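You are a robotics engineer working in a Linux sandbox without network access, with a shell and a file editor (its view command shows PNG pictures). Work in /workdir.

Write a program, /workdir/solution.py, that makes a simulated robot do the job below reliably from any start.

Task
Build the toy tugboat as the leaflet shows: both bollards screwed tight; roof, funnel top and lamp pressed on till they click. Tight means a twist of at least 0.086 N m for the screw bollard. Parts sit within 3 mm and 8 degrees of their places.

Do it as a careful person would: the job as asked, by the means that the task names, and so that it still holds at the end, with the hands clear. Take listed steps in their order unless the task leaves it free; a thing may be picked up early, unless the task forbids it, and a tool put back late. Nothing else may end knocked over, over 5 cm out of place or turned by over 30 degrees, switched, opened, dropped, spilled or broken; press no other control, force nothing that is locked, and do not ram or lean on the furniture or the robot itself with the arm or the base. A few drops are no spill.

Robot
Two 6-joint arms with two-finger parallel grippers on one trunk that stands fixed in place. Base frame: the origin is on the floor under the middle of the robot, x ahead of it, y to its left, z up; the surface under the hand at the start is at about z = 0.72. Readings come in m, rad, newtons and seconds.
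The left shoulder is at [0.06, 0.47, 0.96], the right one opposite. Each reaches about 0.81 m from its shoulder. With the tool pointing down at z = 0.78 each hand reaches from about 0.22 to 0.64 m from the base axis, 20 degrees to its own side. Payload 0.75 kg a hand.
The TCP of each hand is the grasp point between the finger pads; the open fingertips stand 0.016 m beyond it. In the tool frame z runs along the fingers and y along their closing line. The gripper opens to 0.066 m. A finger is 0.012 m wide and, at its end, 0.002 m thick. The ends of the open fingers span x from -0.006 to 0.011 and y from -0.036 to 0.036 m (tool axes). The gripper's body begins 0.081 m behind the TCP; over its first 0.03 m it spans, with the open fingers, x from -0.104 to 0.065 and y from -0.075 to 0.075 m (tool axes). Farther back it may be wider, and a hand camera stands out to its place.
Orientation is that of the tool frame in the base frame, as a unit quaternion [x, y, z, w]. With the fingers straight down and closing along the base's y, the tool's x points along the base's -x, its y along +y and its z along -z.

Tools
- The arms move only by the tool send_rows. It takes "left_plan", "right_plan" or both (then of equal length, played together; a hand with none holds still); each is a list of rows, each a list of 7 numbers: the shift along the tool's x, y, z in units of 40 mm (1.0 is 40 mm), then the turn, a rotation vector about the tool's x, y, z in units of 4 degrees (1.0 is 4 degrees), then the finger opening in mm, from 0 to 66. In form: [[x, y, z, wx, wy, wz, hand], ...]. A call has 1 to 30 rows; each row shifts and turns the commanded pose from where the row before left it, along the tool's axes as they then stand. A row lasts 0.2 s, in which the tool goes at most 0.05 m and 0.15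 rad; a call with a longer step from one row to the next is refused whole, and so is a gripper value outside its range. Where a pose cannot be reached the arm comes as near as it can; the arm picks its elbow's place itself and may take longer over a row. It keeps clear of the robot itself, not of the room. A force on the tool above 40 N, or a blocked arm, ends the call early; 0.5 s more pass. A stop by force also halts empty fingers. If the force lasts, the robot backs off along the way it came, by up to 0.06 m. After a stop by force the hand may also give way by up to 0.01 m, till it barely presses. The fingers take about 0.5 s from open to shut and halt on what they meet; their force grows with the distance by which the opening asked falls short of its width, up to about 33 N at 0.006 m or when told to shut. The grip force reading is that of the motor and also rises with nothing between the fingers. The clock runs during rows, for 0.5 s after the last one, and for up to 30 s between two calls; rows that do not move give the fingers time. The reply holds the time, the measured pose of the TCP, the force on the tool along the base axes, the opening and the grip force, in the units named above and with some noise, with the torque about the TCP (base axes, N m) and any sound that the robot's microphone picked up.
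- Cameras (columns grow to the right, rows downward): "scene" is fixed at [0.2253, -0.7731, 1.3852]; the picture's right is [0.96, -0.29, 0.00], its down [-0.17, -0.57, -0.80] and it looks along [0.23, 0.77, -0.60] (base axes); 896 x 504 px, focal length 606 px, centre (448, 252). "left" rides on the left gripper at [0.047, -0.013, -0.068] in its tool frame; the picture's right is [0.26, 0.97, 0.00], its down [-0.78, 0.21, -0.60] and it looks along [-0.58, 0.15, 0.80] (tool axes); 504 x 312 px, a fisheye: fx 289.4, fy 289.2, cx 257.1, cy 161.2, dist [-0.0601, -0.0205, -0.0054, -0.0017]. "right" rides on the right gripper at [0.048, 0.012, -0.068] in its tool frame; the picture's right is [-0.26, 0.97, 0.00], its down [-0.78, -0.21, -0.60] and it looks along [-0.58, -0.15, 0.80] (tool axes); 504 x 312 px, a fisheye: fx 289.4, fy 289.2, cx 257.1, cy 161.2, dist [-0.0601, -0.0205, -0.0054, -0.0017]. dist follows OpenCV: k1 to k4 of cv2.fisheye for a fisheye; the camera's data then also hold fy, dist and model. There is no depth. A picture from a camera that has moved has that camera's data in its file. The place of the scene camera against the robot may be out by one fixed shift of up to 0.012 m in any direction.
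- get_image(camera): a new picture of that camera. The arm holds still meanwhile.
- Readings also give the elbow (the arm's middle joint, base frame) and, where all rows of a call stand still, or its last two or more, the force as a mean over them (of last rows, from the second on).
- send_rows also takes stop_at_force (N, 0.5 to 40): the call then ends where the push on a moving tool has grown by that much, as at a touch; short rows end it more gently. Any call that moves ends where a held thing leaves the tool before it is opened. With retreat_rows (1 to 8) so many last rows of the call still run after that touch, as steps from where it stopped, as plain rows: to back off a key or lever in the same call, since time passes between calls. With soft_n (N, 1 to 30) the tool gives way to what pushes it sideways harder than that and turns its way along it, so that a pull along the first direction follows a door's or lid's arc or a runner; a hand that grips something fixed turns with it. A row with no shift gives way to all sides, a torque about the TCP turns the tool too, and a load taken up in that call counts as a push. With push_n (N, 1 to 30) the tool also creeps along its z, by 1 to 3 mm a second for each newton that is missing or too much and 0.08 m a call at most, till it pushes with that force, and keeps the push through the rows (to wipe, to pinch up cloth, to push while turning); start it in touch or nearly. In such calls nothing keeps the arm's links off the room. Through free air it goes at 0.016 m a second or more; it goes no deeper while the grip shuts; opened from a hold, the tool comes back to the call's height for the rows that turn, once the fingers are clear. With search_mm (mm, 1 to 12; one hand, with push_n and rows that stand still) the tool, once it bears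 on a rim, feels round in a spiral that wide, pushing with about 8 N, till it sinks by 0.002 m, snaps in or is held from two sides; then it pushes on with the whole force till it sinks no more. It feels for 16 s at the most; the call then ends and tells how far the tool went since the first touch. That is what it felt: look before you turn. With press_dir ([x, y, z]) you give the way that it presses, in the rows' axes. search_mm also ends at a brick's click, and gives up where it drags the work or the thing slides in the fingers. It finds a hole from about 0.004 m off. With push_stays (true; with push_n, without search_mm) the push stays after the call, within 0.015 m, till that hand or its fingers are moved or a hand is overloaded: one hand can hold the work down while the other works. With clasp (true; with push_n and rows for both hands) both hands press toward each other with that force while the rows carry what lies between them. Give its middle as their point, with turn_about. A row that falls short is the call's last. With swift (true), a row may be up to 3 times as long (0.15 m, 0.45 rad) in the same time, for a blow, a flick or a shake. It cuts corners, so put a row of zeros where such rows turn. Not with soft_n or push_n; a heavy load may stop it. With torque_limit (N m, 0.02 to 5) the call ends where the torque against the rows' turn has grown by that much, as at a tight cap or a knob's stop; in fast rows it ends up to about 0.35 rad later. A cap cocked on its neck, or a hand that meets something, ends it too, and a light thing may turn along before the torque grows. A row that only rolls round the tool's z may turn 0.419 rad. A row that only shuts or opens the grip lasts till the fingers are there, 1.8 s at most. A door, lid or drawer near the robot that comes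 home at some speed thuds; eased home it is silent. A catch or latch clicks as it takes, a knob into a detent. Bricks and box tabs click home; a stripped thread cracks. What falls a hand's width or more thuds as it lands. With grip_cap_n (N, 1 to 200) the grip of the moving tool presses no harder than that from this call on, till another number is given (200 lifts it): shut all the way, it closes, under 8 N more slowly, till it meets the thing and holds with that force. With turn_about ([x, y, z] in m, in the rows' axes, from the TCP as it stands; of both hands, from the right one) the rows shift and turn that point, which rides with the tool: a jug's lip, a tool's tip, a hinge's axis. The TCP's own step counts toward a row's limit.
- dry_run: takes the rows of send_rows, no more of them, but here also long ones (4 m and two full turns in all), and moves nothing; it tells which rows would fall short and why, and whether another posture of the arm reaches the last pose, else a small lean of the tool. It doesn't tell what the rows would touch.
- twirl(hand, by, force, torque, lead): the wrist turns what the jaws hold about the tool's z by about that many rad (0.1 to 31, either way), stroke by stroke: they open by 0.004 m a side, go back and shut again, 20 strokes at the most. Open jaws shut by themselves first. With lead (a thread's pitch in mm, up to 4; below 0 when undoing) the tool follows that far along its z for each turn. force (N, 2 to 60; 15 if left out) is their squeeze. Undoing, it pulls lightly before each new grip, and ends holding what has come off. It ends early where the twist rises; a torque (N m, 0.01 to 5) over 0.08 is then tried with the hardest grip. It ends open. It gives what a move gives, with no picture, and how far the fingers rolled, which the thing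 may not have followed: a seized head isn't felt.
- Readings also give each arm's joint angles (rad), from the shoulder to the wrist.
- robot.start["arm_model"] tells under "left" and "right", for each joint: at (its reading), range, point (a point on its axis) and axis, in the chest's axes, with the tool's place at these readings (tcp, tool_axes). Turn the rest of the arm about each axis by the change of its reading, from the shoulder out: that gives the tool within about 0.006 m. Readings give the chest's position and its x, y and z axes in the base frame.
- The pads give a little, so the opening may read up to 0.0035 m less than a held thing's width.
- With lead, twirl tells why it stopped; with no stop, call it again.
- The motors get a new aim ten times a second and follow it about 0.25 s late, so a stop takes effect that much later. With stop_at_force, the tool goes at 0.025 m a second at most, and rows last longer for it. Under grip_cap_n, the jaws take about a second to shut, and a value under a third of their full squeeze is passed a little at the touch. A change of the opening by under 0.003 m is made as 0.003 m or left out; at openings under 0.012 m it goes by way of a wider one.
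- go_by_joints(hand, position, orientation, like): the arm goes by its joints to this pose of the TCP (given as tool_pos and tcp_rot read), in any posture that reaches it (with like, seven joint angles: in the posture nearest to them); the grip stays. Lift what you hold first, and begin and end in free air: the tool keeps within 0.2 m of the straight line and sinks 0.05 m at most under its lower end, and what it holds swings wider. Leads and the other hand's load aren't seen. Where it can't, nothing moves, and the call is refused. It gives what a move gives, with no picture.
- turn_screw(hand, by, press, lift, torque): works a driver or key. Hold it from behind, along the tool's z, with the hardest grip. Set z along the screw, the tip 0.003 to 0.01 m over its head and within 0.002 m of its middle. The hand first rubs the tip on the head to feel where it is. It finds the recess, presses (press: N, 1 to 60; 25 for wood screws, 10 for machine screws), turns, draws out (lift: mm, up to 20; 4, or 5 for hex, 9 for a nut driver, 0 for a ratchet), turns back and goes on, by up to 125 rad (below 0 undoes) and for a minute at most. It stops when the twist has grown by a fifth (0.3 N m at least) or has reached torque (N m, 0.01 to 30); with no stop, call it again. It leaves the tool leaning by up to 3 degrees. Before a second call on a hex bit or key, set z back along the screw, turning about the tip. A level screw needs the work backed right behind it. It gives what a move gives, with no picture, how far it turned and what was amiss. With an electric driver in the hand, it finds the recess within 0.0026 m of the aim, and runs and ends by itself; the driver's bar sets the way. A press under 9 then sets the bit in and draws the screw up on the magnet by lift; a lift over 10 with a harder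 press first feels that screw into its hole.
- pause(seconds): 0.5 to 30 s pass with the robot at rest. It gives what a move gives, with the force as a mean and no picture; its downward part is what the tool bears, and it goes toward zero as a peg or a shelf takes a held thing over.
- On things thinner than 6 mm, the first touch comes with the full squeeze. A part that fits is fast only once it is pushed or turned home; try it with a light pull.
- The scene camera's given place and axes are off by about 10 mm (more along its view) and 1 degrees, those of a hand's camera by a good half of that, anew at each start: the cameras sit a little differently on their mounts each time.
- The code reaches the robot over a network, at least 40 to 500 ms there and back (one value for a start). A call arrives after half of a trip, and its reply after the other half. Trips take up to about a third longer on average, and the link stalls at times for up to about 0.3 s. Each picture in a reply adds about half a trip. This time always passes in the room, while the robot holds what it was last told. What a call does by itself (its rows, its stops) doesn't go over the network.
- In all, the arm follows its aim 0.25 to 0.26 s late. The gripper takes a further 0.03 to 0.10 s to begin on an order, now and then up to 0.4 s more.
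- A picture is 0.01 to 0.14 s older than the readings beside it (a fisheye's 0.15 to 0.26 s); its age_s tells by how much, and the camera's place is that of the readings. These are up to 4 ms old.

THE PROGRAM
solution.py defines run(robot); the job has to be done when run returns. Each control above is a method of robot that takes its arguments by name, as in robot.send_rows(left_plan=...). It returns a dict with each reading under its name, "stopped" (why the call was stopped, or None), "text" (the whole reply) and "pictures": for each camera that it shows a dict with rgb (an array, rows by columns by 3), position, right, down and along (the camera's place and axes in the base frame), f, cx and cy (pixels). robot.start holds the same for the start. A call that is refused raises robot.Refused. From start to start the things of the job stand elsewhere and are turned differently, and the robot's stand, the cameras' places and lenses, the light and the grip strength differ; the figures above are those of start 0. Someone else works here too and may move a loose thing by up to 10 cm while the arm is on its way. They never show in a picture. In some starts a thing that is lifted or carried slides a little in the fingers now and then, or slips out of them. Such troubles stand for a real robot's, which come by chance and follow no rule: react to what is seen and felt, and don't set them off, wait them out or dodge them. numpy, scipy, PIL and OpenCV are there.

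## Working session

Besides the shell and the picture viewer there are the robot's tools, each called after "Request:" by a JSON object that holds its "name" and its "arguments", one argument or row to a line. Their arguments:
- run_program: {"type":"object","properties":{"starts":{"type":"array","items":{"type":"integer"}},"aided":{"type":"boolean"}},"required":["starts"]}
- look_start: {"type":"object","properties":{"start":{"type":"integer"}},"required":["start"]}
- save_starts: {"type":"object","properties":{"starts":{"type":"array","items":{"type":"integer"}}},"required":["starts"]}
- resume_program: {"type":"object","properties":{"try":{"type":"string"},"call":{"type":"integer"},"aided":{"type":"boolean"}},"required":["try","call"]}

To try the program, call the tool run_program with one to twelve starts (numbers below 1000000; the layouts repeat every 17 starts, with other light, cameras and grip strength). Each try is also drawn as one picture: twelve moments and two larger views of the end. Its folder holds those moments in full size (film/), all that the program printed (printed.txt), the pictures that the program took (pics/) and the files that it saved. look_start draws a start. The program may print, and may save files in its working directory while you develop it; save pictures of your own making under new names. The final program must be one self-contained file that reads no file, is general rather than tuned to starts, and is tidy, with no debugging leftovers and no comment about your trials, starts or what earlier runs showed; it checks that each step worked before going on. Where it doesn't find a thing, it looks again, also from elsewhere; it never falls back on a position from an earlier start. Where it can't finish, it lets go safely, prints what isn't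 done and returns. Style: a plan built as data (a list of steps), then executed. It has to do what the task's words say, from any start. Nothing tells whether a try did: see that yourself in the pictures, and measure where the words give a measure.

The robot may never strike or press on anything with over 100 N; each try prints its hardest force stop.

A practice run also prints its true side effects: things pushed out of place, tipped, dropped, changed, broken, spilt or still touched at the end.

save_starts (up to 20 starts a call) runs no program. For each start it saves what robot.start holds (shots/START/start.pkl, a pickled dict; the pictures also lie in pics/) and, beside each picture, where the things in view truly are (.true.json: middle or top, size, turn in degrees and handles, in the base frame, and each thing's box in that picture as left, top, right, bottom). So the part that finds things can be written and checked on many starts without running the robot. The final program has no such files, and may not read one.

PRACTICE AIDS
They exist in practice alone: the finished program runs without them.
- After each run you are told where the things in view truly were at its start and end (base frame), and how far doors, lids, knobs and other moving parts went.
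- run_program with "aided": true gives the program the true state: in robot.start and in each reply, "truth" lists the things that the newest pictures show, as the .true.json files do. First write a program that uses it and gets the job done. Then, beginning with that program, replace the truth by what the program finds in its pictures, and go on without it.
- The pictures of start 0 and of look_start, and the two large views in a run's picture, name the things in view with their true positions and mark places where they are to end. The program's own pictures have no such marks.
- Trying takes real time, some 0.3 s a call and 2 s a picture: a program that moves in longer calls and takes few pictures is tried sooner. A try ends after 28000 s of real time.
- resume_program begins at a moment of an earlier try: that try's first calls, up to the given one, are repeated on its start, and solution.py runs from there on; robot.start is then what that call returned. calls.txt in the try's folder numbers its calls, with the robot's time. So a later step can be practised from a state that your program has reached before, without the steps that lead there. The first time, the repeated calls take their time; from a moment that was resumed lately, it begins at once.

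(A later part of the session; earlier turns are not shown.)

```bash
cd /workdir; cat src/arm.py; cat dev/harness.py; ls runs/043_start344/state*
```

```text
from vis import *
# ---------------------------------------------------------------- the arms

SHOULDERS = {"left": (0.06, 0.47, 0.96), "right": (0.06, -0.47, 0.96)}
MOUNTS = {"left": (0.0475, -0.0126, -0.0674, -0.5443, -0.4190, 1.2634),
          "right": (0.0475, 0.0126, -0.0672, -0.4489, -0.5820, 1.7590)}
UPPER_ARM, FOREARM, HAND = np.array([0.06, 0.0, 0.3]), 0.3, 0.1998
TOOL_AXES = np.array([[0.0, 0, 1], [0, 1, 0], [-1, 0, 0]])
JOINT_LOW = np.array([-2.9, -1.5, 0.36, -2.4, 0.26, -2.95])
JOINT_HIGH = np.array([2.9, 1.235, 2.75, 2.4, 2.1, 2.95])
AIM_HIGH = np.array([3.0, 1.212, 3.0, 3.0, 2.18, 3.03])
COMPLIANCE = 1 / np.array([260.0, 380, 330, 110, 55, 15])
GOING_ON, TURNING_BACK = np.array([0.3, 0.06, 0.1]), np.array([6.0, 9, 9])
JIGGLE = np.outer([1, -0.8, 0.55, -0.35, 0], [0, 0, 0, 0.016, 0.016, 0.024])
SWELLING = np.array([0.45, 0.6, 0.7, 0.8, 0.9, 1, 1, 1, 1, 0.85, 0.65, 0.45, 0.25, 0])
WIDE_OPEN = 66 * MM
ROW_UNITS = np.repeat([40 * MM, np.radians(4)], 3)


def linkage(joints):
    """Axes and pivots of the six joints and the tool's pose, all seen from the shoulder."""
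    waist = rot_z(joints[0])
    upper = waist @ rot_y(joints[1])
    fore = upper @ rot_y(joints[2] - np.pi / 2)
    cuff = fore @ rot_x(joints[3]) @ rot_y(joints[4])
    elbow = upper @ UPPER_ARM
    wrist = elbow + fore[:, 0] * FOREARM
    axes = np.array([UP, waist[:, 1], waist[:, 1], fore[:, 0], cuff[:, 1], cuff[:, 0]])
    pivots = np.array([np.zeros(3), np.zeros(3), elbow, wrist, wrist, wrist])
    return axes, pivots, frame(wrist + cuff[:, 0] * HAND, cuff @ rot_x(joints[5]) @ TOOL_AXES)


def jacobian(joints, point=(0, 0, 0)):
    """Shift of a point of the tool and turn of the tool for each joint, in the shoulder's axes."""
    axes, pivots, tool = linkage(joints)
    return np.hstack([cross(axes, carry(tool, point) - pivots), axes]).T


def joints_for(tool):
    """Joint angles for one or many tool poses seen from the shoulder; nan where the arm is too short."""
    x, y, z = tool[..., :3, 0], tool[..., :3, 1], tool[..., :3, 2]
    wrist = tool[..., :3, 3] - z * HAND
    waist, out, up = np.arctan2(wrist[..., 1], wrist[..., 0]), np.hypot(wrist[..., 0], wrist[..., 1]), wrist[..., 2]
    upper, span = np.linalg.norm(UPPER_ARM), np.hypot(out, up)
    cosine = (upper ** 2 + span ** 2 - FOREARM ** 2) / (2 * upper * span)
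    rise = np.arctan2(out, up) - np.arccos(np.where(np.abs(cosine) <= 1, cosine, np.nan))
    shoulder = rise - np.arctan2(UPPER_ARM[0], UPPER_ARM[2])
    dip = np.arctan2(out - upper * np.sin(rise), up - upper * np.cos(rise))
    ahead = np.stack([np.cos(waist) * np.sin(dip), np.sin(waist) * np.sin(dip), np.cos(dip)], -1)
    aside = np.stack([-np.sin(waist), np.cos(waist), 0 * waist], -1)
    roll = np.arctan2((aside * z).sum(-1), -(cross(ahead, aside) * z).sum(-1))
    bend = np.arccos(np.clip((ahead * z).sum(-1), -1, 1))
    twist = np.arctan2((ahead * y).sum(-1), -(ahead * x).sum(-1))
    return np.stack([waist, shoulder, dip - shoulder, roll, bend, twist], -1)


def tool_turn(yaw, tilt):
    """The tool pointing down and tilted toward the heading `yaw`, with its camera behind."""
    return rot_z(yaw) @ rot_y(-tilt) @ np.diag([-1.0, 1, -1])


def eased(count):
    """Fractions of a move that starts and ends gently."""
    speed = np.minimum(np.minimum(np.arange(count) + 0.6, 0.5 * np.arange(count)[::-1] + 0.2), 1.6)
    return np.cumsum(speed) / speed.sum()


def note(*a): pass  #DEV


class Setback(Exception):
    """Something did not work, and the step has to be taken up anew."""


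class Arm:
    """One arm with its calibration. It makes up for the lag that friction gives each joint."""

    def __init__(self, link, side):
        self.link, self.side, self.mirror = link, side, 1 if side == "right" else -1
        self.shoulder = frame(SHOULDERS[side])
        self.nominal_mount = nudge(np.array(MOUNTS[side]))
        self.base, self.zero, self.mount, self.trim = self.shoulder.copy(), np.zeros(6), self.nominal_mount.copy(), np.eye(4)
        self.grip, self.board_colour = WIDE_OPEN, np.array(PAINTS["teal"], float)
        self.way, self.learnt, self.shakes, self.shunned, self.offsets = np.zeros(6), np.zeros((2, 6)), 0, [], []
        self.read(link.reply)
        self.aim = self.joints.copy()
        self.rest = self.joints_at(frame((0.33, -0.47 * self.mirror, 1.0), tool_turn(0, 0)))

    def read(self, reply):
        side, mirror = self.side, self.mirror
        self.angles = np.array(reply[f"{side}_joint angles"])[[0, 1, 3, 4, 5, 6]] * (mirror, 1, 1, mirror, 1, mirror)
        self.joints = self.fused(frame(reply[f"{side}_tool_pos"], Rotation.from_quat(reply[f"{side}_tcp_rot"]).as_matrix()))
        self.opening = reply[f"{side}_opening"]
        self.force = np.array(reply[f"{side}_force"])
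        self.twist = np.array(reply[f"{side}_ft_torque"]) @ -linkage(self.joints)[2][:3, 2]

    def fused(self, reading):
        """The joint angles that agree best with both the coarse joint readings and a reading of the tool's pose."""
        tool, read = linkage(self.angles)[2], inverse(self.shoulder) @ reading
        miss = np.concatenate([read[:3, 3] - tool[:3, 3], vector_of(read[:3, :3] @ tool[:3, :3].T)])
        weight = np.repeat([1 / 0.05, 1 / 1.2], 3)
        slope = jacobian(self.angles) * weight[:, None]
        return self.angles + np.linalg.solve(slope.T @ slope + np.eye(6) / 1.5 ** 2, slope.T @ (miss * weight))

    def photograph(self):
        """Take a picture, and read the joints anew from the camera's given place.

        That place goes with the nominal mount, except in so far as the pictures so far plainly tell otherwise."""
        picture = Picture(self.link.robot.get_image(camera=self.side)["pictures"][self.side])
        self.offsets.append(step_of(inverse(self.shoulder @ linkage(self.joints)[2] @ self.nominal_mount) @ picture.given))
        offset = np.median(self.offsets, 0)
        offset *= np.abs(offset) > np.repeat([MM, 0.004], 3) * (0.7 + 1.3 / np.sqrt(len(self.offsets)))
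        self.joints = self.fused(picture.given @ inverse(self.nominal_mount @ nudge(offset)))
        return picture

    def pose_at(self, joints):
        return self.trim @ self.base @ linkage(joints + self.zero)[2]

    @property
    def pose(self):
        return self.pose_at(self.joints)

    def joints_at(self, pose):
        return joints_for(inverse(self.trim @ self.base) @ pose) - self.zero

    def reaches(self, pose):
        joints = self.joints_at(pose)
        return ((joints > JOINT_LOW) & (joints < JOINT_HIGH)).all(-1)

    def bearing(self, point):
        return np.arctan2(*(point - self.base[:3, 3])[1::-1])

    def lag(self, joints, way):
        """How far each joint comes to rest from its aim after moving the given way."""
        pivots = linkage(joints)[1]
        outward = np.array([np.cos(joints[0]), np.sin(joints[0]), 0])
        load = max((7.4 * pivots[2] + 12.3 * pivots[3]) @ outward + 0.3, 2.0)
        rising = np.array([-4.8, 0.8 * load, 0.5, -3.0, -3.0, -6.0]) * 1e-3 + self.learnt[0]
        falling = np.array([4.8, 4.2 * load, 23.0, 3.5, 4.5, 6.0]) * 1e-3 + self.learnt[1]
        return (rising + falling) / 2 + way * (rising - falling) / 2

    def send(self, aims, **options):
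        """Play a series of aims for the joints, one a row."""
        def step_between(first, second):
            return step_of(inverse(linkage(first)[2]) @ linkage(second)[2])

        stops = [self.aim]
        for aim in np.minimum(aims, AIM_HIGH):
            step = step_between(stops[-1], aim)
            count = int(max(np.linalg.norm(step[:3]) / 0.046, np.linalg.norm(step[3:]) / 0.14)) + 1
            stops.extend(np.linspace(stops[-1], aim, count + 1)[1:])
        for start in range(0, len(stops) - 1, 30):
            some = stops[start:start + 31]
            rows = [[*(step_between(a, b) / ROW_UNITS).tolist(), self.grip / MM] for a, b in zip(some, some[1:])]
            reply = self.link.call("send_rows", **{f"{self.side}_plan": rows}, **options)
            self.aim = some[-1]
            trouble = reply["stopped"] or next((key for key in reply if "out of reach" in key), None)
            if trouble:
                self.aim, self.way = self.joints.copy(), np.zeros(6)
                raise Setback(f"the {self.side} arm was stopped: {trouble}")

    def follow(self, path, free=True, settle=0, **options):
        """Take the joints through a path, one point a row, and wait some rows. Only moves in free air teach the lag."""
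        start, held, aim, aims = self.joints, self.joints.copy(), self.aim.copy(), []
        for k, joints in enumerate(path):
            ahead = path[min(k + 1, len(path) - 1)] - held
            turning = (ahead * self.way <= 0) & (np.abs(ahead) > np.array([1, 2, 3, 1, 1, 2]) * 1e-3)
            self.way = np.where(turning, np.sign(ahead), self.way)
            moving = turning | ((joints - held) * self.way > 1e-5)
            held = np.where(moving, joints, held)
            aim = np.where(moving, joints - self.lag(joints, self.way), aim)
            aims.append(aim)
        self.send(aims + [aim] * settle, **options)
        if free:
            miss = np.clip(self.joints - self.aim - self.lag(self.joints, self.way), -0.01, 0.01)
            moved = np.abs(held - start) > 1e-3
            for row, way in enumerate((1, -1)):
                self.learnt[row] = np.clip(self.learnt[row] + 0.4 * miss * (moved & (self.way == way)), -0.015, 0.015)

    def rows_along(self, way, pace=1.0):
        """Rows of a move through a series of joint angles."""
        poses = [linkage(joints)[2] for joints in way]
        steps = np.array([step_of(inverse(a) @ b) for a, b in zip(poses, poses[1:])])
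        gone = np.append(0, np.cumsum(np.max([np.linalg.norm(steps[:, :3], axis=1) / 0.038, np.linalg.norm(steps[:, 3:], axis=1) / 0.13,
                                              np.abs(np.diff(way, axis=0)).max(1) / 0.2], 0) + 1e-9))
        marks = eased(int(gone[-1] / pace + 2.8)) * gone[-1]
        return np.column_stack([np.interp(marks, gone, angles) for angles in way.T])

    def path_to(self, start, goal, pace=1.0):
        """Rows of a move that is straight in the joints."""
        return self.rows_along(np.linspace(start, goal, 5), pace)

    def lines(self, *goals, pace=1.0):
        """Rows of straight moves of the tool from where it is through some poses."""
        poses = []
        for first, goal in zip((self.pose, *goals), goals):
            turn, shift = vector_of(first[:3, :3].T @ goal[:3, :3]), goal[:3, 3] - first[:3, 3]
            length = max(np.linalg.norm(shift) / 0.02, np.linalg.norm(turn) / 0.1)
            if length > 0.03 or not poses:
                poses += [frame(first[:3, 3] + shift * part, first[:3, :3] @ rot_of(turn * part)) for part in eased(int(length / pace + 2.6))]
        path = self.joints_at(np.array(poses))
        if not ((path > JOINT_LOW - 0.1) & (path < JOINT_HIGH + 0.06)).all():
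            raise Setback(f"the {self.side} arm cannot follow its line")
        return path

    def offset(self, goal, marks):
        """How far some points of the tool are from where they are in `goal`: sideways at most, and upward on average."""
        miss = carry(self.pose, marks) - carry(goal, marks)
        return np.hypot(miss[:, 0], miss[:, 1]).max(), miss[:, 2].mean()

    def steer(self, goal, marks, drop=0.0, circle=0.0):
        """A small, exact move that brings the marks over their places in `goal` and lowers them by `drop`.

        The big joints rather go on the way they last went, as far as their stops allow. The wrist does the rest, with a jiggle
        that beats its friction or, to feel for a hole, in circles of some radius."""
        axes, pose, joints = (self.trim @ self.base)[:3, :3], self.pose, self.joints + self.zero
        slopes = [np.kron(np.eye(2), axes) @ jacobian(joints, mark) for mark in marks]
        across, upward = 1 / np.sqrt(len(marks)), 0.4 if drop else 0.15
        slope = np.vstack([across * each[:2] for each in slopes] + [upward * np.mean(slopes, 0)[2], 0.012 * slopes[0][3:]])
        miss = np.concatenate([0.7 * across * (carry(goal, marks) - carry(pose, marks))[:, :2].ravel(), [-upward * drop],
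                               0.012 * vector_of(goal[:3, :3] @ pose[:3, :3].T)])
        choices = []
        for big in np.ndindex(2, 2, 2):
            some = slope * (*big, 1, 1, 1)
            step = np.linalg.solve(some.T @ some + 1e-5 * np.eye(6), some.T @ miss)
            toll = np.where((step * self.way)[:3] > 0, GOING_ON, TURNING_BACK) @ big
            toll += 20 * (np.mean(slopes, 0)[2] @ step > -drop / 2 and drop > 0)
            toll += 1000 * (step[1] > max(AIM_HIGH[1] + 0.01 - self.joints[1], 0))
            choices.append((np.linalg.norm(slope @ step - miss) ** 2 + toll * MM ** 2, step))
        step = min(choices, key=lambda choice: choice[0])[1]
        way = np.where(step == 0, self.way, np.sign(step)) * (1, 1, 1, 0, 0, 0)
        start = self.aim + self.lag(self.joints, self.way) - self.lag(self.joints, way)
        self.way, self.shakes = way, self.shakes + 1
        wobble = JIGGLE * (-1) ** self.shakes
        if circle:
            turn = np.arange(len(SWELLING)) * 0.42 * np.pi + self.shakes
            roll = np.sin(turn) / max(np.sin(joints[4]), 0.45)
            wobble = np.column_stack([np.zeros((len(turn), 3)), roll, np.cos(turn), 1.5 * np.cos(0.7 * turn) - roll * np.cos(joints[4])])
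            wobble *= SWELLING[:, None] * circle / HAND
        self.send(start + step * np.minimum(np.arange(1, len(wobble) + 1) / 2, 1)[:, None] + wobble)

    def sink(self, point, drop):
        """Lower a point of the tool by the shoulder alone, so that nothing sways; at the shoulder's height it goes straight down."""
        shoulder = np.arange(6) == 1
        way = np.where(shoulder, 1, self.way)
        aim = self.aim + self.lag(self.joints, self.way) - self.lag(self.joints, way) - shoulder * drop / jacobian(self.joints, point)[2, 1]
        self.way = way
        self.send([(self.aim + aim) / 2, aim, aim])

    def push(self, pose, point, force):
        """Push a point of the tool straight down with some force, keeping it over its place in `pose`."""
        joints = self.joints_at(shifted(pose, UP * self.offset(pose, point[None])[1]))
        torque = jacobian(joints + self.zero, point)[2] * -force
        self.way = np.sign(torque) * (np.abs(torque) > 0.03 * force)
        aim = joints + COMPLIANCE * torque - self.lag(joints, self.way)
        self.send([(self.aim + aim) / 2, aim, aim, aim])

    def turn(self, poses, **options):
        """Go through some poses; tells whether a limit on the twist stopped the hand on the way."""
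        try:
            self.follow(self.joints_at(poses), free=False, **options)
        except Setback as stop:
            note('      stop', str(stop))  #DEV
            if "torque" not in str(stop):
                raise
            return True
        return False

    def ease_off(self):
        """Stop pushing and stay in place, readier to sink than to rise."""
        self.way = -np.sign(jacobian(self.joints)[2]) * (0, 1, 1, 0, 0, 0)
        self.send([self.joints - self.lag(self.joints, self.way)] * 2)

    def set_grip(self, opening, rows=1, **options):
        opening = float(np.clip(opening, 0, WIDE_OPEN))
        if opening != self.grip or options:
            self.grip = opening
            self.send([self.aim] * rows, **options)

    def get_in_step(self):
        """Tell the arm its aim outright, so that the rows that follow start from a known pose."""
        aim = self.joints - self.lag(self.joints, np.zeros(6))
        pose = self.shoulder @ linkage(aim)[2]
        try:
            reply = self.link.call("go_by_joints", hand=self.side, position=pose[:3, 3].tolist(),
                                   orientation=Rotation.from_matrix(pose[:3, :3]).as_quat().tolist(),
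                                   like=self.link.reply[f"{self.side}_joint angles"])
        except Setback as trouble:
            note('!! sync refused', str(trouble))  #DEV
            return
        self.aim, self.way = self.joints.copy() if reply["stopped"] else aim, np.zeros(6)


class Link:
    """The line to the robot; every reply updates both arms, and the clicks that are heard are counted."""

    def __init__(self, robot):
        self.robot, self.reply, self.clicks = robot, robot.start, 0
        self.arms = [Arm(self, side) for side in ("right", "left")]

    def call(self, name, **arguments):
        try:
            self.reply = getattr(self.robot, name)(**arguments)
        except self.robot.Refused as refusal:
            raise Setback(f"the robot refused a move: {refusal}")
        self.clicks += any(sound in str(self.reply.get("heard")) for sound in ("snap", "click"))
        for arm in self.arms:
            arm.read(self.reply)
        return self.reply
"""dev harness: logging, overlays and state pickles"""
import sys; sys.path[:0]=['/workdir/src','/workdir/dev','/workdir']
import job as jobmod,pickle,time,os,traceback
from job import *
from rec import Rec,TimeUp
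from draw import overlay
np.set_printoptions(linewidth=250,suppress=True,legacy='1.25',precision=2)
U=np.array([MM]*3+[np.pi/180]*3)
KINDS={k.name:k for k in KIT+[HULL,DECK_PLATE,BOARD]}
class H: job=None; robot=None; base=0; log=None
def fmt(x):
    if isinstance(x,Shot):
        n=H.robot.n+H.base; B=H.job.bench
        cv2.imwrite(f'o{n:04d}.jpg',overlay(x.picture,x.camera,[(p.shape,p.pose) for p in B.parts]+x.hand(),reach=2,spacing=3.0)); 
        pickle.dump(dict(side=x.arm.side,camera=x.camera,mount=x.arm.mount,opening=x.opening,parts=[(p.kind.name,p.pose) for p in B.parts]),open(f'o{n:04d}.pkl','wb'))
        return f'o{n:04d}'
    if isinstance(x,np.ndarray): return '['+' '.join(f'{v:.1f}' for v in (x/U if x.shape==(6,) else x.ravel()))+']'
    if isinstance(x,list): return '['+','.join(fmt(v) for v in x)+']'
    if isinstance(x,tuple): return '/'.join(fmt(v) for v in x)
    if isinstance(x,(float,np.floating)): return f'{x:.2f}'
    return str(x)
def note(*a):
    H.log and H.log.write(f'{H.robot.n+H.base:4d} '+' '.join(fmt(x) for x in a)+'\n'); H.log and H.log.flush()
for m in list(sys.modules.values()):
    if getattr(m,'__file__',None) and '/workdir/src' in m.__file__: m.note=note
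def save(job,tag):
    B=job.bench; P=B.parts; ix=lambda p:None if p is None else P.index(p); n=H.robot.n+H.base
    st=dict(n=n,arms=[{k:v for k,v in a.__dict__.items() if k!='link'} for a in B.arms],parts=[(p.kind.name,p.pose,p.fitted) for p in P],missing=[k.name for k in B.missing],
        hull=ix(B.hull),board=ix(B.board),leads=B.leads,done={k:ix(p) for k,p in job.fitted.items() if p in P},hand={k:v for k,v in job.hand.__dict__.items() if k not in('bench','arm','part')},arm=job.hand.arm and job.hand.arm.side,part=ix(job.hand.part))
    pickle.dump(st,open(f'state{n:04d}.pkl','wb')); note('== saved',tag)
def restore(job,path):
    st=pickle.load(open(path,'rb')); B=job.bench; H.base=st['n']
    for a,d in zip(B.arms,st['arms']): a.__dict__.update(d)
    B.parts=[Part(KINDS[k],p) for k,p,f in st['parts']]
    for p,x in zip(B.parts,st['parts']): p.fitted=x[2]
    g=lambda i:None if i is None else B.parts[i]
    B.missing=[KINDS[k] for k in st['missing']]; B.hull,B.board=g(st['hull']),g(st['board']); B.leads=st.get('leads',[]); job.fitted={k:g(i) for k,i in st['done'].items()}
    job.hand.__dict__.update(st['hand']); job.hand.part=g(st['part']); job.hand.arm=st['arm'] and [a for a in B.arms if a.side==st['arm']][0]
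def begin(robot,state=None):
    H.robot=Rec(robot); H.log=open('log.txt','w'); H.job=job=Job(H.robot)
    if state: restore(job,state)
    open('base','w').write(str(H.base))
    return job
def dev_run(robot,skip=(),limit=100,state=None,until=None):
    """the real job, but a failed step does not end it"""
    job=begin(robot,state); H.robot.limit=time.time()+limit*60; t0=time.time()
    STEPS[:]=[s for s in STEPS if not any(k in s.name for k in skip)]
    if until: del STEPS[[s.name for s in STEPS].index(until)+1:]
    real=job.persist; bad=[]
    def persist(name,action,*a):
        if state and name in('survey','clearing the way'): return
        if a and a[0].host not in job.fitted or name in bad: return
        if name=='inspection': STEPS[:]=[s for s in STEPS if s.name in job.fitted]
        try: real(name,action,*a)
        except Exception as e:
            note('!!!! FAILED',name,str(e) if isinstance(e,Setback) else traceback.format_exc()); print('FAILED',name,repr(e)[:200]); bad.append(name)
            if name in('survey','deck') or len(bad)>3 or not isinstance(e,Setback): raise TimeUp()
            if a:
                for q in job.bench.loose(a[0].kind):
                    if q.misfit(job.seat(a[0]))[0]<0.006: q.fitted=True
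            try: job.hand.recover()
            except Exception: note('!!!! recover',traceback.format_exc()); raise TimeUp()
        note('time',name,round(job.link.reply['clock']),'real',round(time.time()-t0),'cpu',round(time.process_time())); save(job,name)
    job.persist=persist
    try: job.build(); persist('winding up',job.wind_up)
    except TimeUp: print('TIME UP')
    print('undone',[s.name for s in job.undone],'astray',[s.name for s in job.astray])
def inject(p,kinds=None):
    """now and then open the fingers in the middle of a carry"""
    real,real_call,seen=Bench.go,Link.call,{}
    rng=np.random.default_rng(int(time.time()*1e6)%2**31+os.getpid()); armed=[]
    def go(self,arm,joints,ground,load=NOTHING):
        part=H.job.hand.part
        if len(load) and part and seen.get(part.kind,0)<KIT.count(part.kind)+(part.kind is DECK_PLATE) and rng.random()<(p.get(part.kind.name,p['*'])):
            seen[part.kind]=seen.get(part.kind,0)+1; armed.append(arm)
        try: return real(self,arm,joints,ground,load)
        finally: armed.clear()
    def call(self,name,**kw):
        if armed and name=='send_rows' and len(kw.get(armed[0].side+'_plan',[]))>4:
            arm=armed.pop(); rows=[list(r) for r in kw[arm.side+'_plan']]; k=int(rng.integers(1,len(rows)-2)); rows=rows[:k+3]
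            for r in rows[k:]: r[6]=min(66,arm.opening/MM+6)
            real_call(self,name,**{arm.side+'_plan':rows}); real_call(self,name,**{arm.side+'_plan':[[0]*7]})
            note('!! INJECT',H.job.hand.part.kind.name,k,arm.pose[:3,3]/MM); arm.get_in_step(); raise Setback('injected drop')
        return real_call(self,name,**kw)
    Bench.go,Link.call=go,call
def lamp_trials(n):
    real,done=Hand.put,[]
    def put(self,step,place,host):
        if step.wobbly and not done:
            done.append(1); take_aim=self.bring(place,step.depth,step.marks,host)
            for k in range(n):
                if k: self.arm.ease_off(); self.come_down(self.goal,self.marks,step.depth+8*MM,step.depth+8*MM); take_aim()
                self.centre(0.5*MM,5); a=(carry(self.arm.pose,self.marks)-carry(self.goal,self.marks))[0]/MM
                self.lower(step.rests+2*MM,4*MM,6*MM,calm=True)
                note('  TRIAL',self.arm.side,a,(carry(self.arm.pose,self.marks)-carry(self.goal,self.marks))[0]/MM,np.degrees(lean(host.pose)))
            self.arm.ease_off(); self.rise()
        return real(self,step,place,host)
    Hand.put=put
def lamp_scan():
    real,done=Hand.put,[]
    def put(self,step,place,host):
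        if step.wobbly and not done:
            done.append(1); take_aim=self.bring(place,step.depth,step.marks,host); goal=self.goal; turn=rot_z(heading(goal))
            rel=lambda: turn.T@(carry(self.arm.pose,self.marks)-carry(goal,self.marks))[0]/MM
            note('  SCAN',self.arm.side,'tilt',np.degrees(np.arctan2(-goal[2,0],-goal[2,2])),'hold',step_of(frame(-PAD)@self.hold@frame((0,0,9.5*MM)))[:3]/MM)
            for k,d in enumerate((0,-1.5,1.5,-3,3,-4.5,-0.75,0.75,-2.25,2.25,-3.75)):
                self.goal=shifted(goal,turn@(d*MM,0,0))
                if k: self.arm.ease_off(); self.come_down(self.goal,self.marks,step.depth+6*MM,step.depth+6*MM)
                self.centre(0.5*MM,5); a=rel()
                self.lower(step.rests+1.5*MM,3*MM,5*MM,calm=True)
                note('  TRIAL',d,a,rel())
            self.arm.ease_off(); self.come_down(goal,self.marks,step.depth+9*MM,step.depth+9*MM); take_aim()
            note('  SCANNED',turn.T@(carry(self.goal,self.marks)-carry(goal,self.marks))[0]/MM)
            self.rise()
        return real(self,step,place,host)
    Hand.put=put
runs/043_start344/state0078.pkl
runs/043_start344/state0107.pkl
runs/043_start344/state0138.pkl
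runs/043_start344/state0169.pkl
runs/043_start344/state0202.pkl
runs/043_start344/state0237.pkl
runs/043_start344/state0650.pkl
runs/043_start344/state0875.pkl
runs/043_start344/state0889.pkl
runs/043_start344/state0894.pkl
```

```bash
cd /workdir; grep -H "found pennant" runs/04[13]_*/log.txt runs/034*/log.txt runs/033*/log.txt | cut -c1-120; grep -n "pennant" runs/043_start36/log.txt | cut -c1-160
```

```text
runs/041_start104/log.txt:  78   found pennant 1.15 [229.2 -255.6 736.8] 0.00
runs/041_start107/log.txt:  78   found pennant 1.32 [338.9 -337.9 736.8] 0.00
runs/041_start305/log.txt:  78   found pennant 1.30 [330.8 -236.9 736.8] 0.00
runs/041_start308/log.txt:  89   found pennant 1.21 [229.7 -256.1 736.8] 0.00
runs/041_start309/log.txt:  78   found pennant 1.36 [457.2 -160.4 736.8] 0.00
runs/041_start319/log.txt:  78   found pennant 1.19 [260.6 -286.4 736.8] 0.00
runs/041_start322/log.txt:  78   found pennant 1.27 [330.3 -236.9 736.8] 0.00
runs/041_start327/log.txt:  78   found pennant 1.32 [347.6 -242.6 736.8] 0.00
runs/041_start344/log.txt:  78   found pennant 1.28 [347.1 -242.6 736.8] 0.00
runs/041_start359/log.txt:  78   found pennant 1.10 [229.2 -256.3 736.8] 0.00
runs/043_start104/log.txt:  78   found pennant 1.12 [229.0 -256.0 736.8] 0.00
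runs/043_start24/log.txt:  78   found pennant 0.99 [242.5 -388.0 736.8] 0.00
runs/043_start305/log.txt:  78   found pennant 1.32 [330.8 -237.0 736.8] 0.00
runs/043_start308/log.txt:  89   found pennant 1.17 [229.4 -256.1 736.8] 0.00
runs/043_start322/log.txt:  78   found pennant 1.26 [330.3 -236.6 736.8] 0.00
runs/043_start327/log.txt:  78   found pennant 1.32 [347.9 -242.6 736.8] 0.00
runs/043_start344/log.txt:  78   found pennant 1.24 [346.3 -242.3 736.8] 0.00
runs/043_start344/log.txt: 253   found pennant 1.21 [397.0 -202.3 732.7] 90.00
runs/043_start344/log.txt: 279   found pennant 1.23 [396.7 -202.6 732.7] 90.00
runs/043_start344/log.txt: 309   found pennant 1.25 [417.1 -205.5 732.7] 90.00
runs/043_start344/log.txt: 336   found pennant 1.31 [423.2 -197.0 732.7] 90.00
runs/043_start344/log.txt: 364   found pennant 1.27 [407.1 -168.0 732.7] 90.00
runs/043_start344/log.txt: 397   found pennant 1.27 [406.7 -165.2 732.7] 90.00
runs/043_start344/log.txt: 428   found pennant 1.20 [402.7 -164.0 732.7] 90.00
runs/043_start344/log.txt: 466   found pennant 1.21 [416.7 -167.7 732.7] 90.00
runs/043_start344/log.txt: 496   found pennant 1.26 [414.8 -167.3 732.7] 90.00
runs/043_start35/log.txt:  78   found pennant 1.26 [590.8 -145.0 736.8] 0.00
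runs/043_start36/log.txt:  78   found pennant 1.22 [228.8 -256.5 736.8] 0.00
runs/043_start50/log.txt:  78   found pennant 1.21 [329.6 -236.7 736.8] 0.00
runs/034_start17/log.txt:  78   found pennant 1.17 [369.1 -330.1 736.8] 0.00
runs/034_start18/log.txt:  79   found pennant 1.35 [591.3 -144.9 736.8] 0.00
runs/034_start20/log.txt:  78   found pennant 1.37 [456.2 -161.9 736.8] 0.00
runs/034_start20/log.txt: 374   found pennant 1.34 [438.8 -196.6 736.8] 0.00
runs/034_start24/log.txt:  78   found pennant 0.99 [242.8 -387.6 736.8] 0.00
runs/034_start25/log.txt:  78   found pennant 1.35 [378.9 -328.6 736.8] 0.00
runs/034_start27/log.txt:  78   found pennant 1.33 [604.0 -219.5 736.8] 0.00
runs/034_start27/log.txt: 306   found pennant 1.19 [602.8 -218.5 737.8] 3.55
runs/034_start27/log.txt: 644   found pennant 1.34 [603.5 -218.5 736.8] 0.00
runs/034_start27/log.txt: 806   found pennant 1.34 [603.7 -218.6 736.8] 0.00
runs/034_start28/log.txt:  78   found pennant 1.30 [452.6 -438.3 736.8] 0.00
runs/034_start29/log.txt:  78   found pennant 1.29 [388.0 -288.1 736.8] 0.00
runs/034_start30/log.txt:  78   found pennant 1.20 [260.8 -287.4 736.8] 0.00
runs/034_start30/log.txt: 300   found pennant 0.94 [381.3 2.2 733.6] 93.42
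runs/034_start31/log.txt:  78   found pennant 1.25 [372.0 -332.2 736.8] 0.00
runs/034_start31/log.txt: 324   found pennant 1.01 [474.2 -228.4 738.9] 91.54
runs/034_start31/log.txt: 334   found pennant 1.05 [474.2 -228.6 738.8] 94.43
runs/034_start31/log.txt: 360   found pennant 1.21 [450.7 -216.1 732.7] 90.00
runs/033_start35/log.txt:  78   found pennant 1.30 [591.2 -144.7 736.8] 0.00
runs/033_start36/log.txt:  78   found pennant 1.21 [228.7 -257.0 736.8] 0.00
runs/033_start37/log.txt:  78   found pennant 1.37 [456.5 -160.2 736.8] 0.00
runs/033_start38/log.txt:  78   found pennant 1.28 [348.1 -243.0 736.8] 0.00
runs/033_start39/log.txt:  78   found pennant 1.19 [338.2 -338.2 736.8] 0.00
runs/033_start40/log.txt:  78   found pennant 1.35 [308.4 -74.4 736.8] 0.00
runs/033_start43/log.txt:  78   found pennant 1.12 [623.5 -274.8 736.8] 0.00
runs/033_start46/log.txt:  78   found pennant 1.25 [386.6 -287.5 736.8] 0.00
runs/033_start49/log.txt:  78   found pennant 1.37 [356.7 -276.1 736.8] 0.00
runs/033_start50/log.txt:  78   found pennant 1.23 [329.7 -236.6 736.8] 0.00
18:  78   found pennant 1.22 [228.8 -256.5 736.8] 0.00
179: 216 STEP pennant
180: 216 pennant right tilt -40.00 toll 12.08 
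188: 228 !! setback pennant the pennant cannot be placed as it is held
203: 241 STEP pennant
204: 241 pennant right tilt -30.00 toll 2.20 
247: 284 time pennant 486 real 658 cpu 46
248: 284 == saved pennant
382: 424    pennant 1.18 110 [0.3 0.3 0.6]
```

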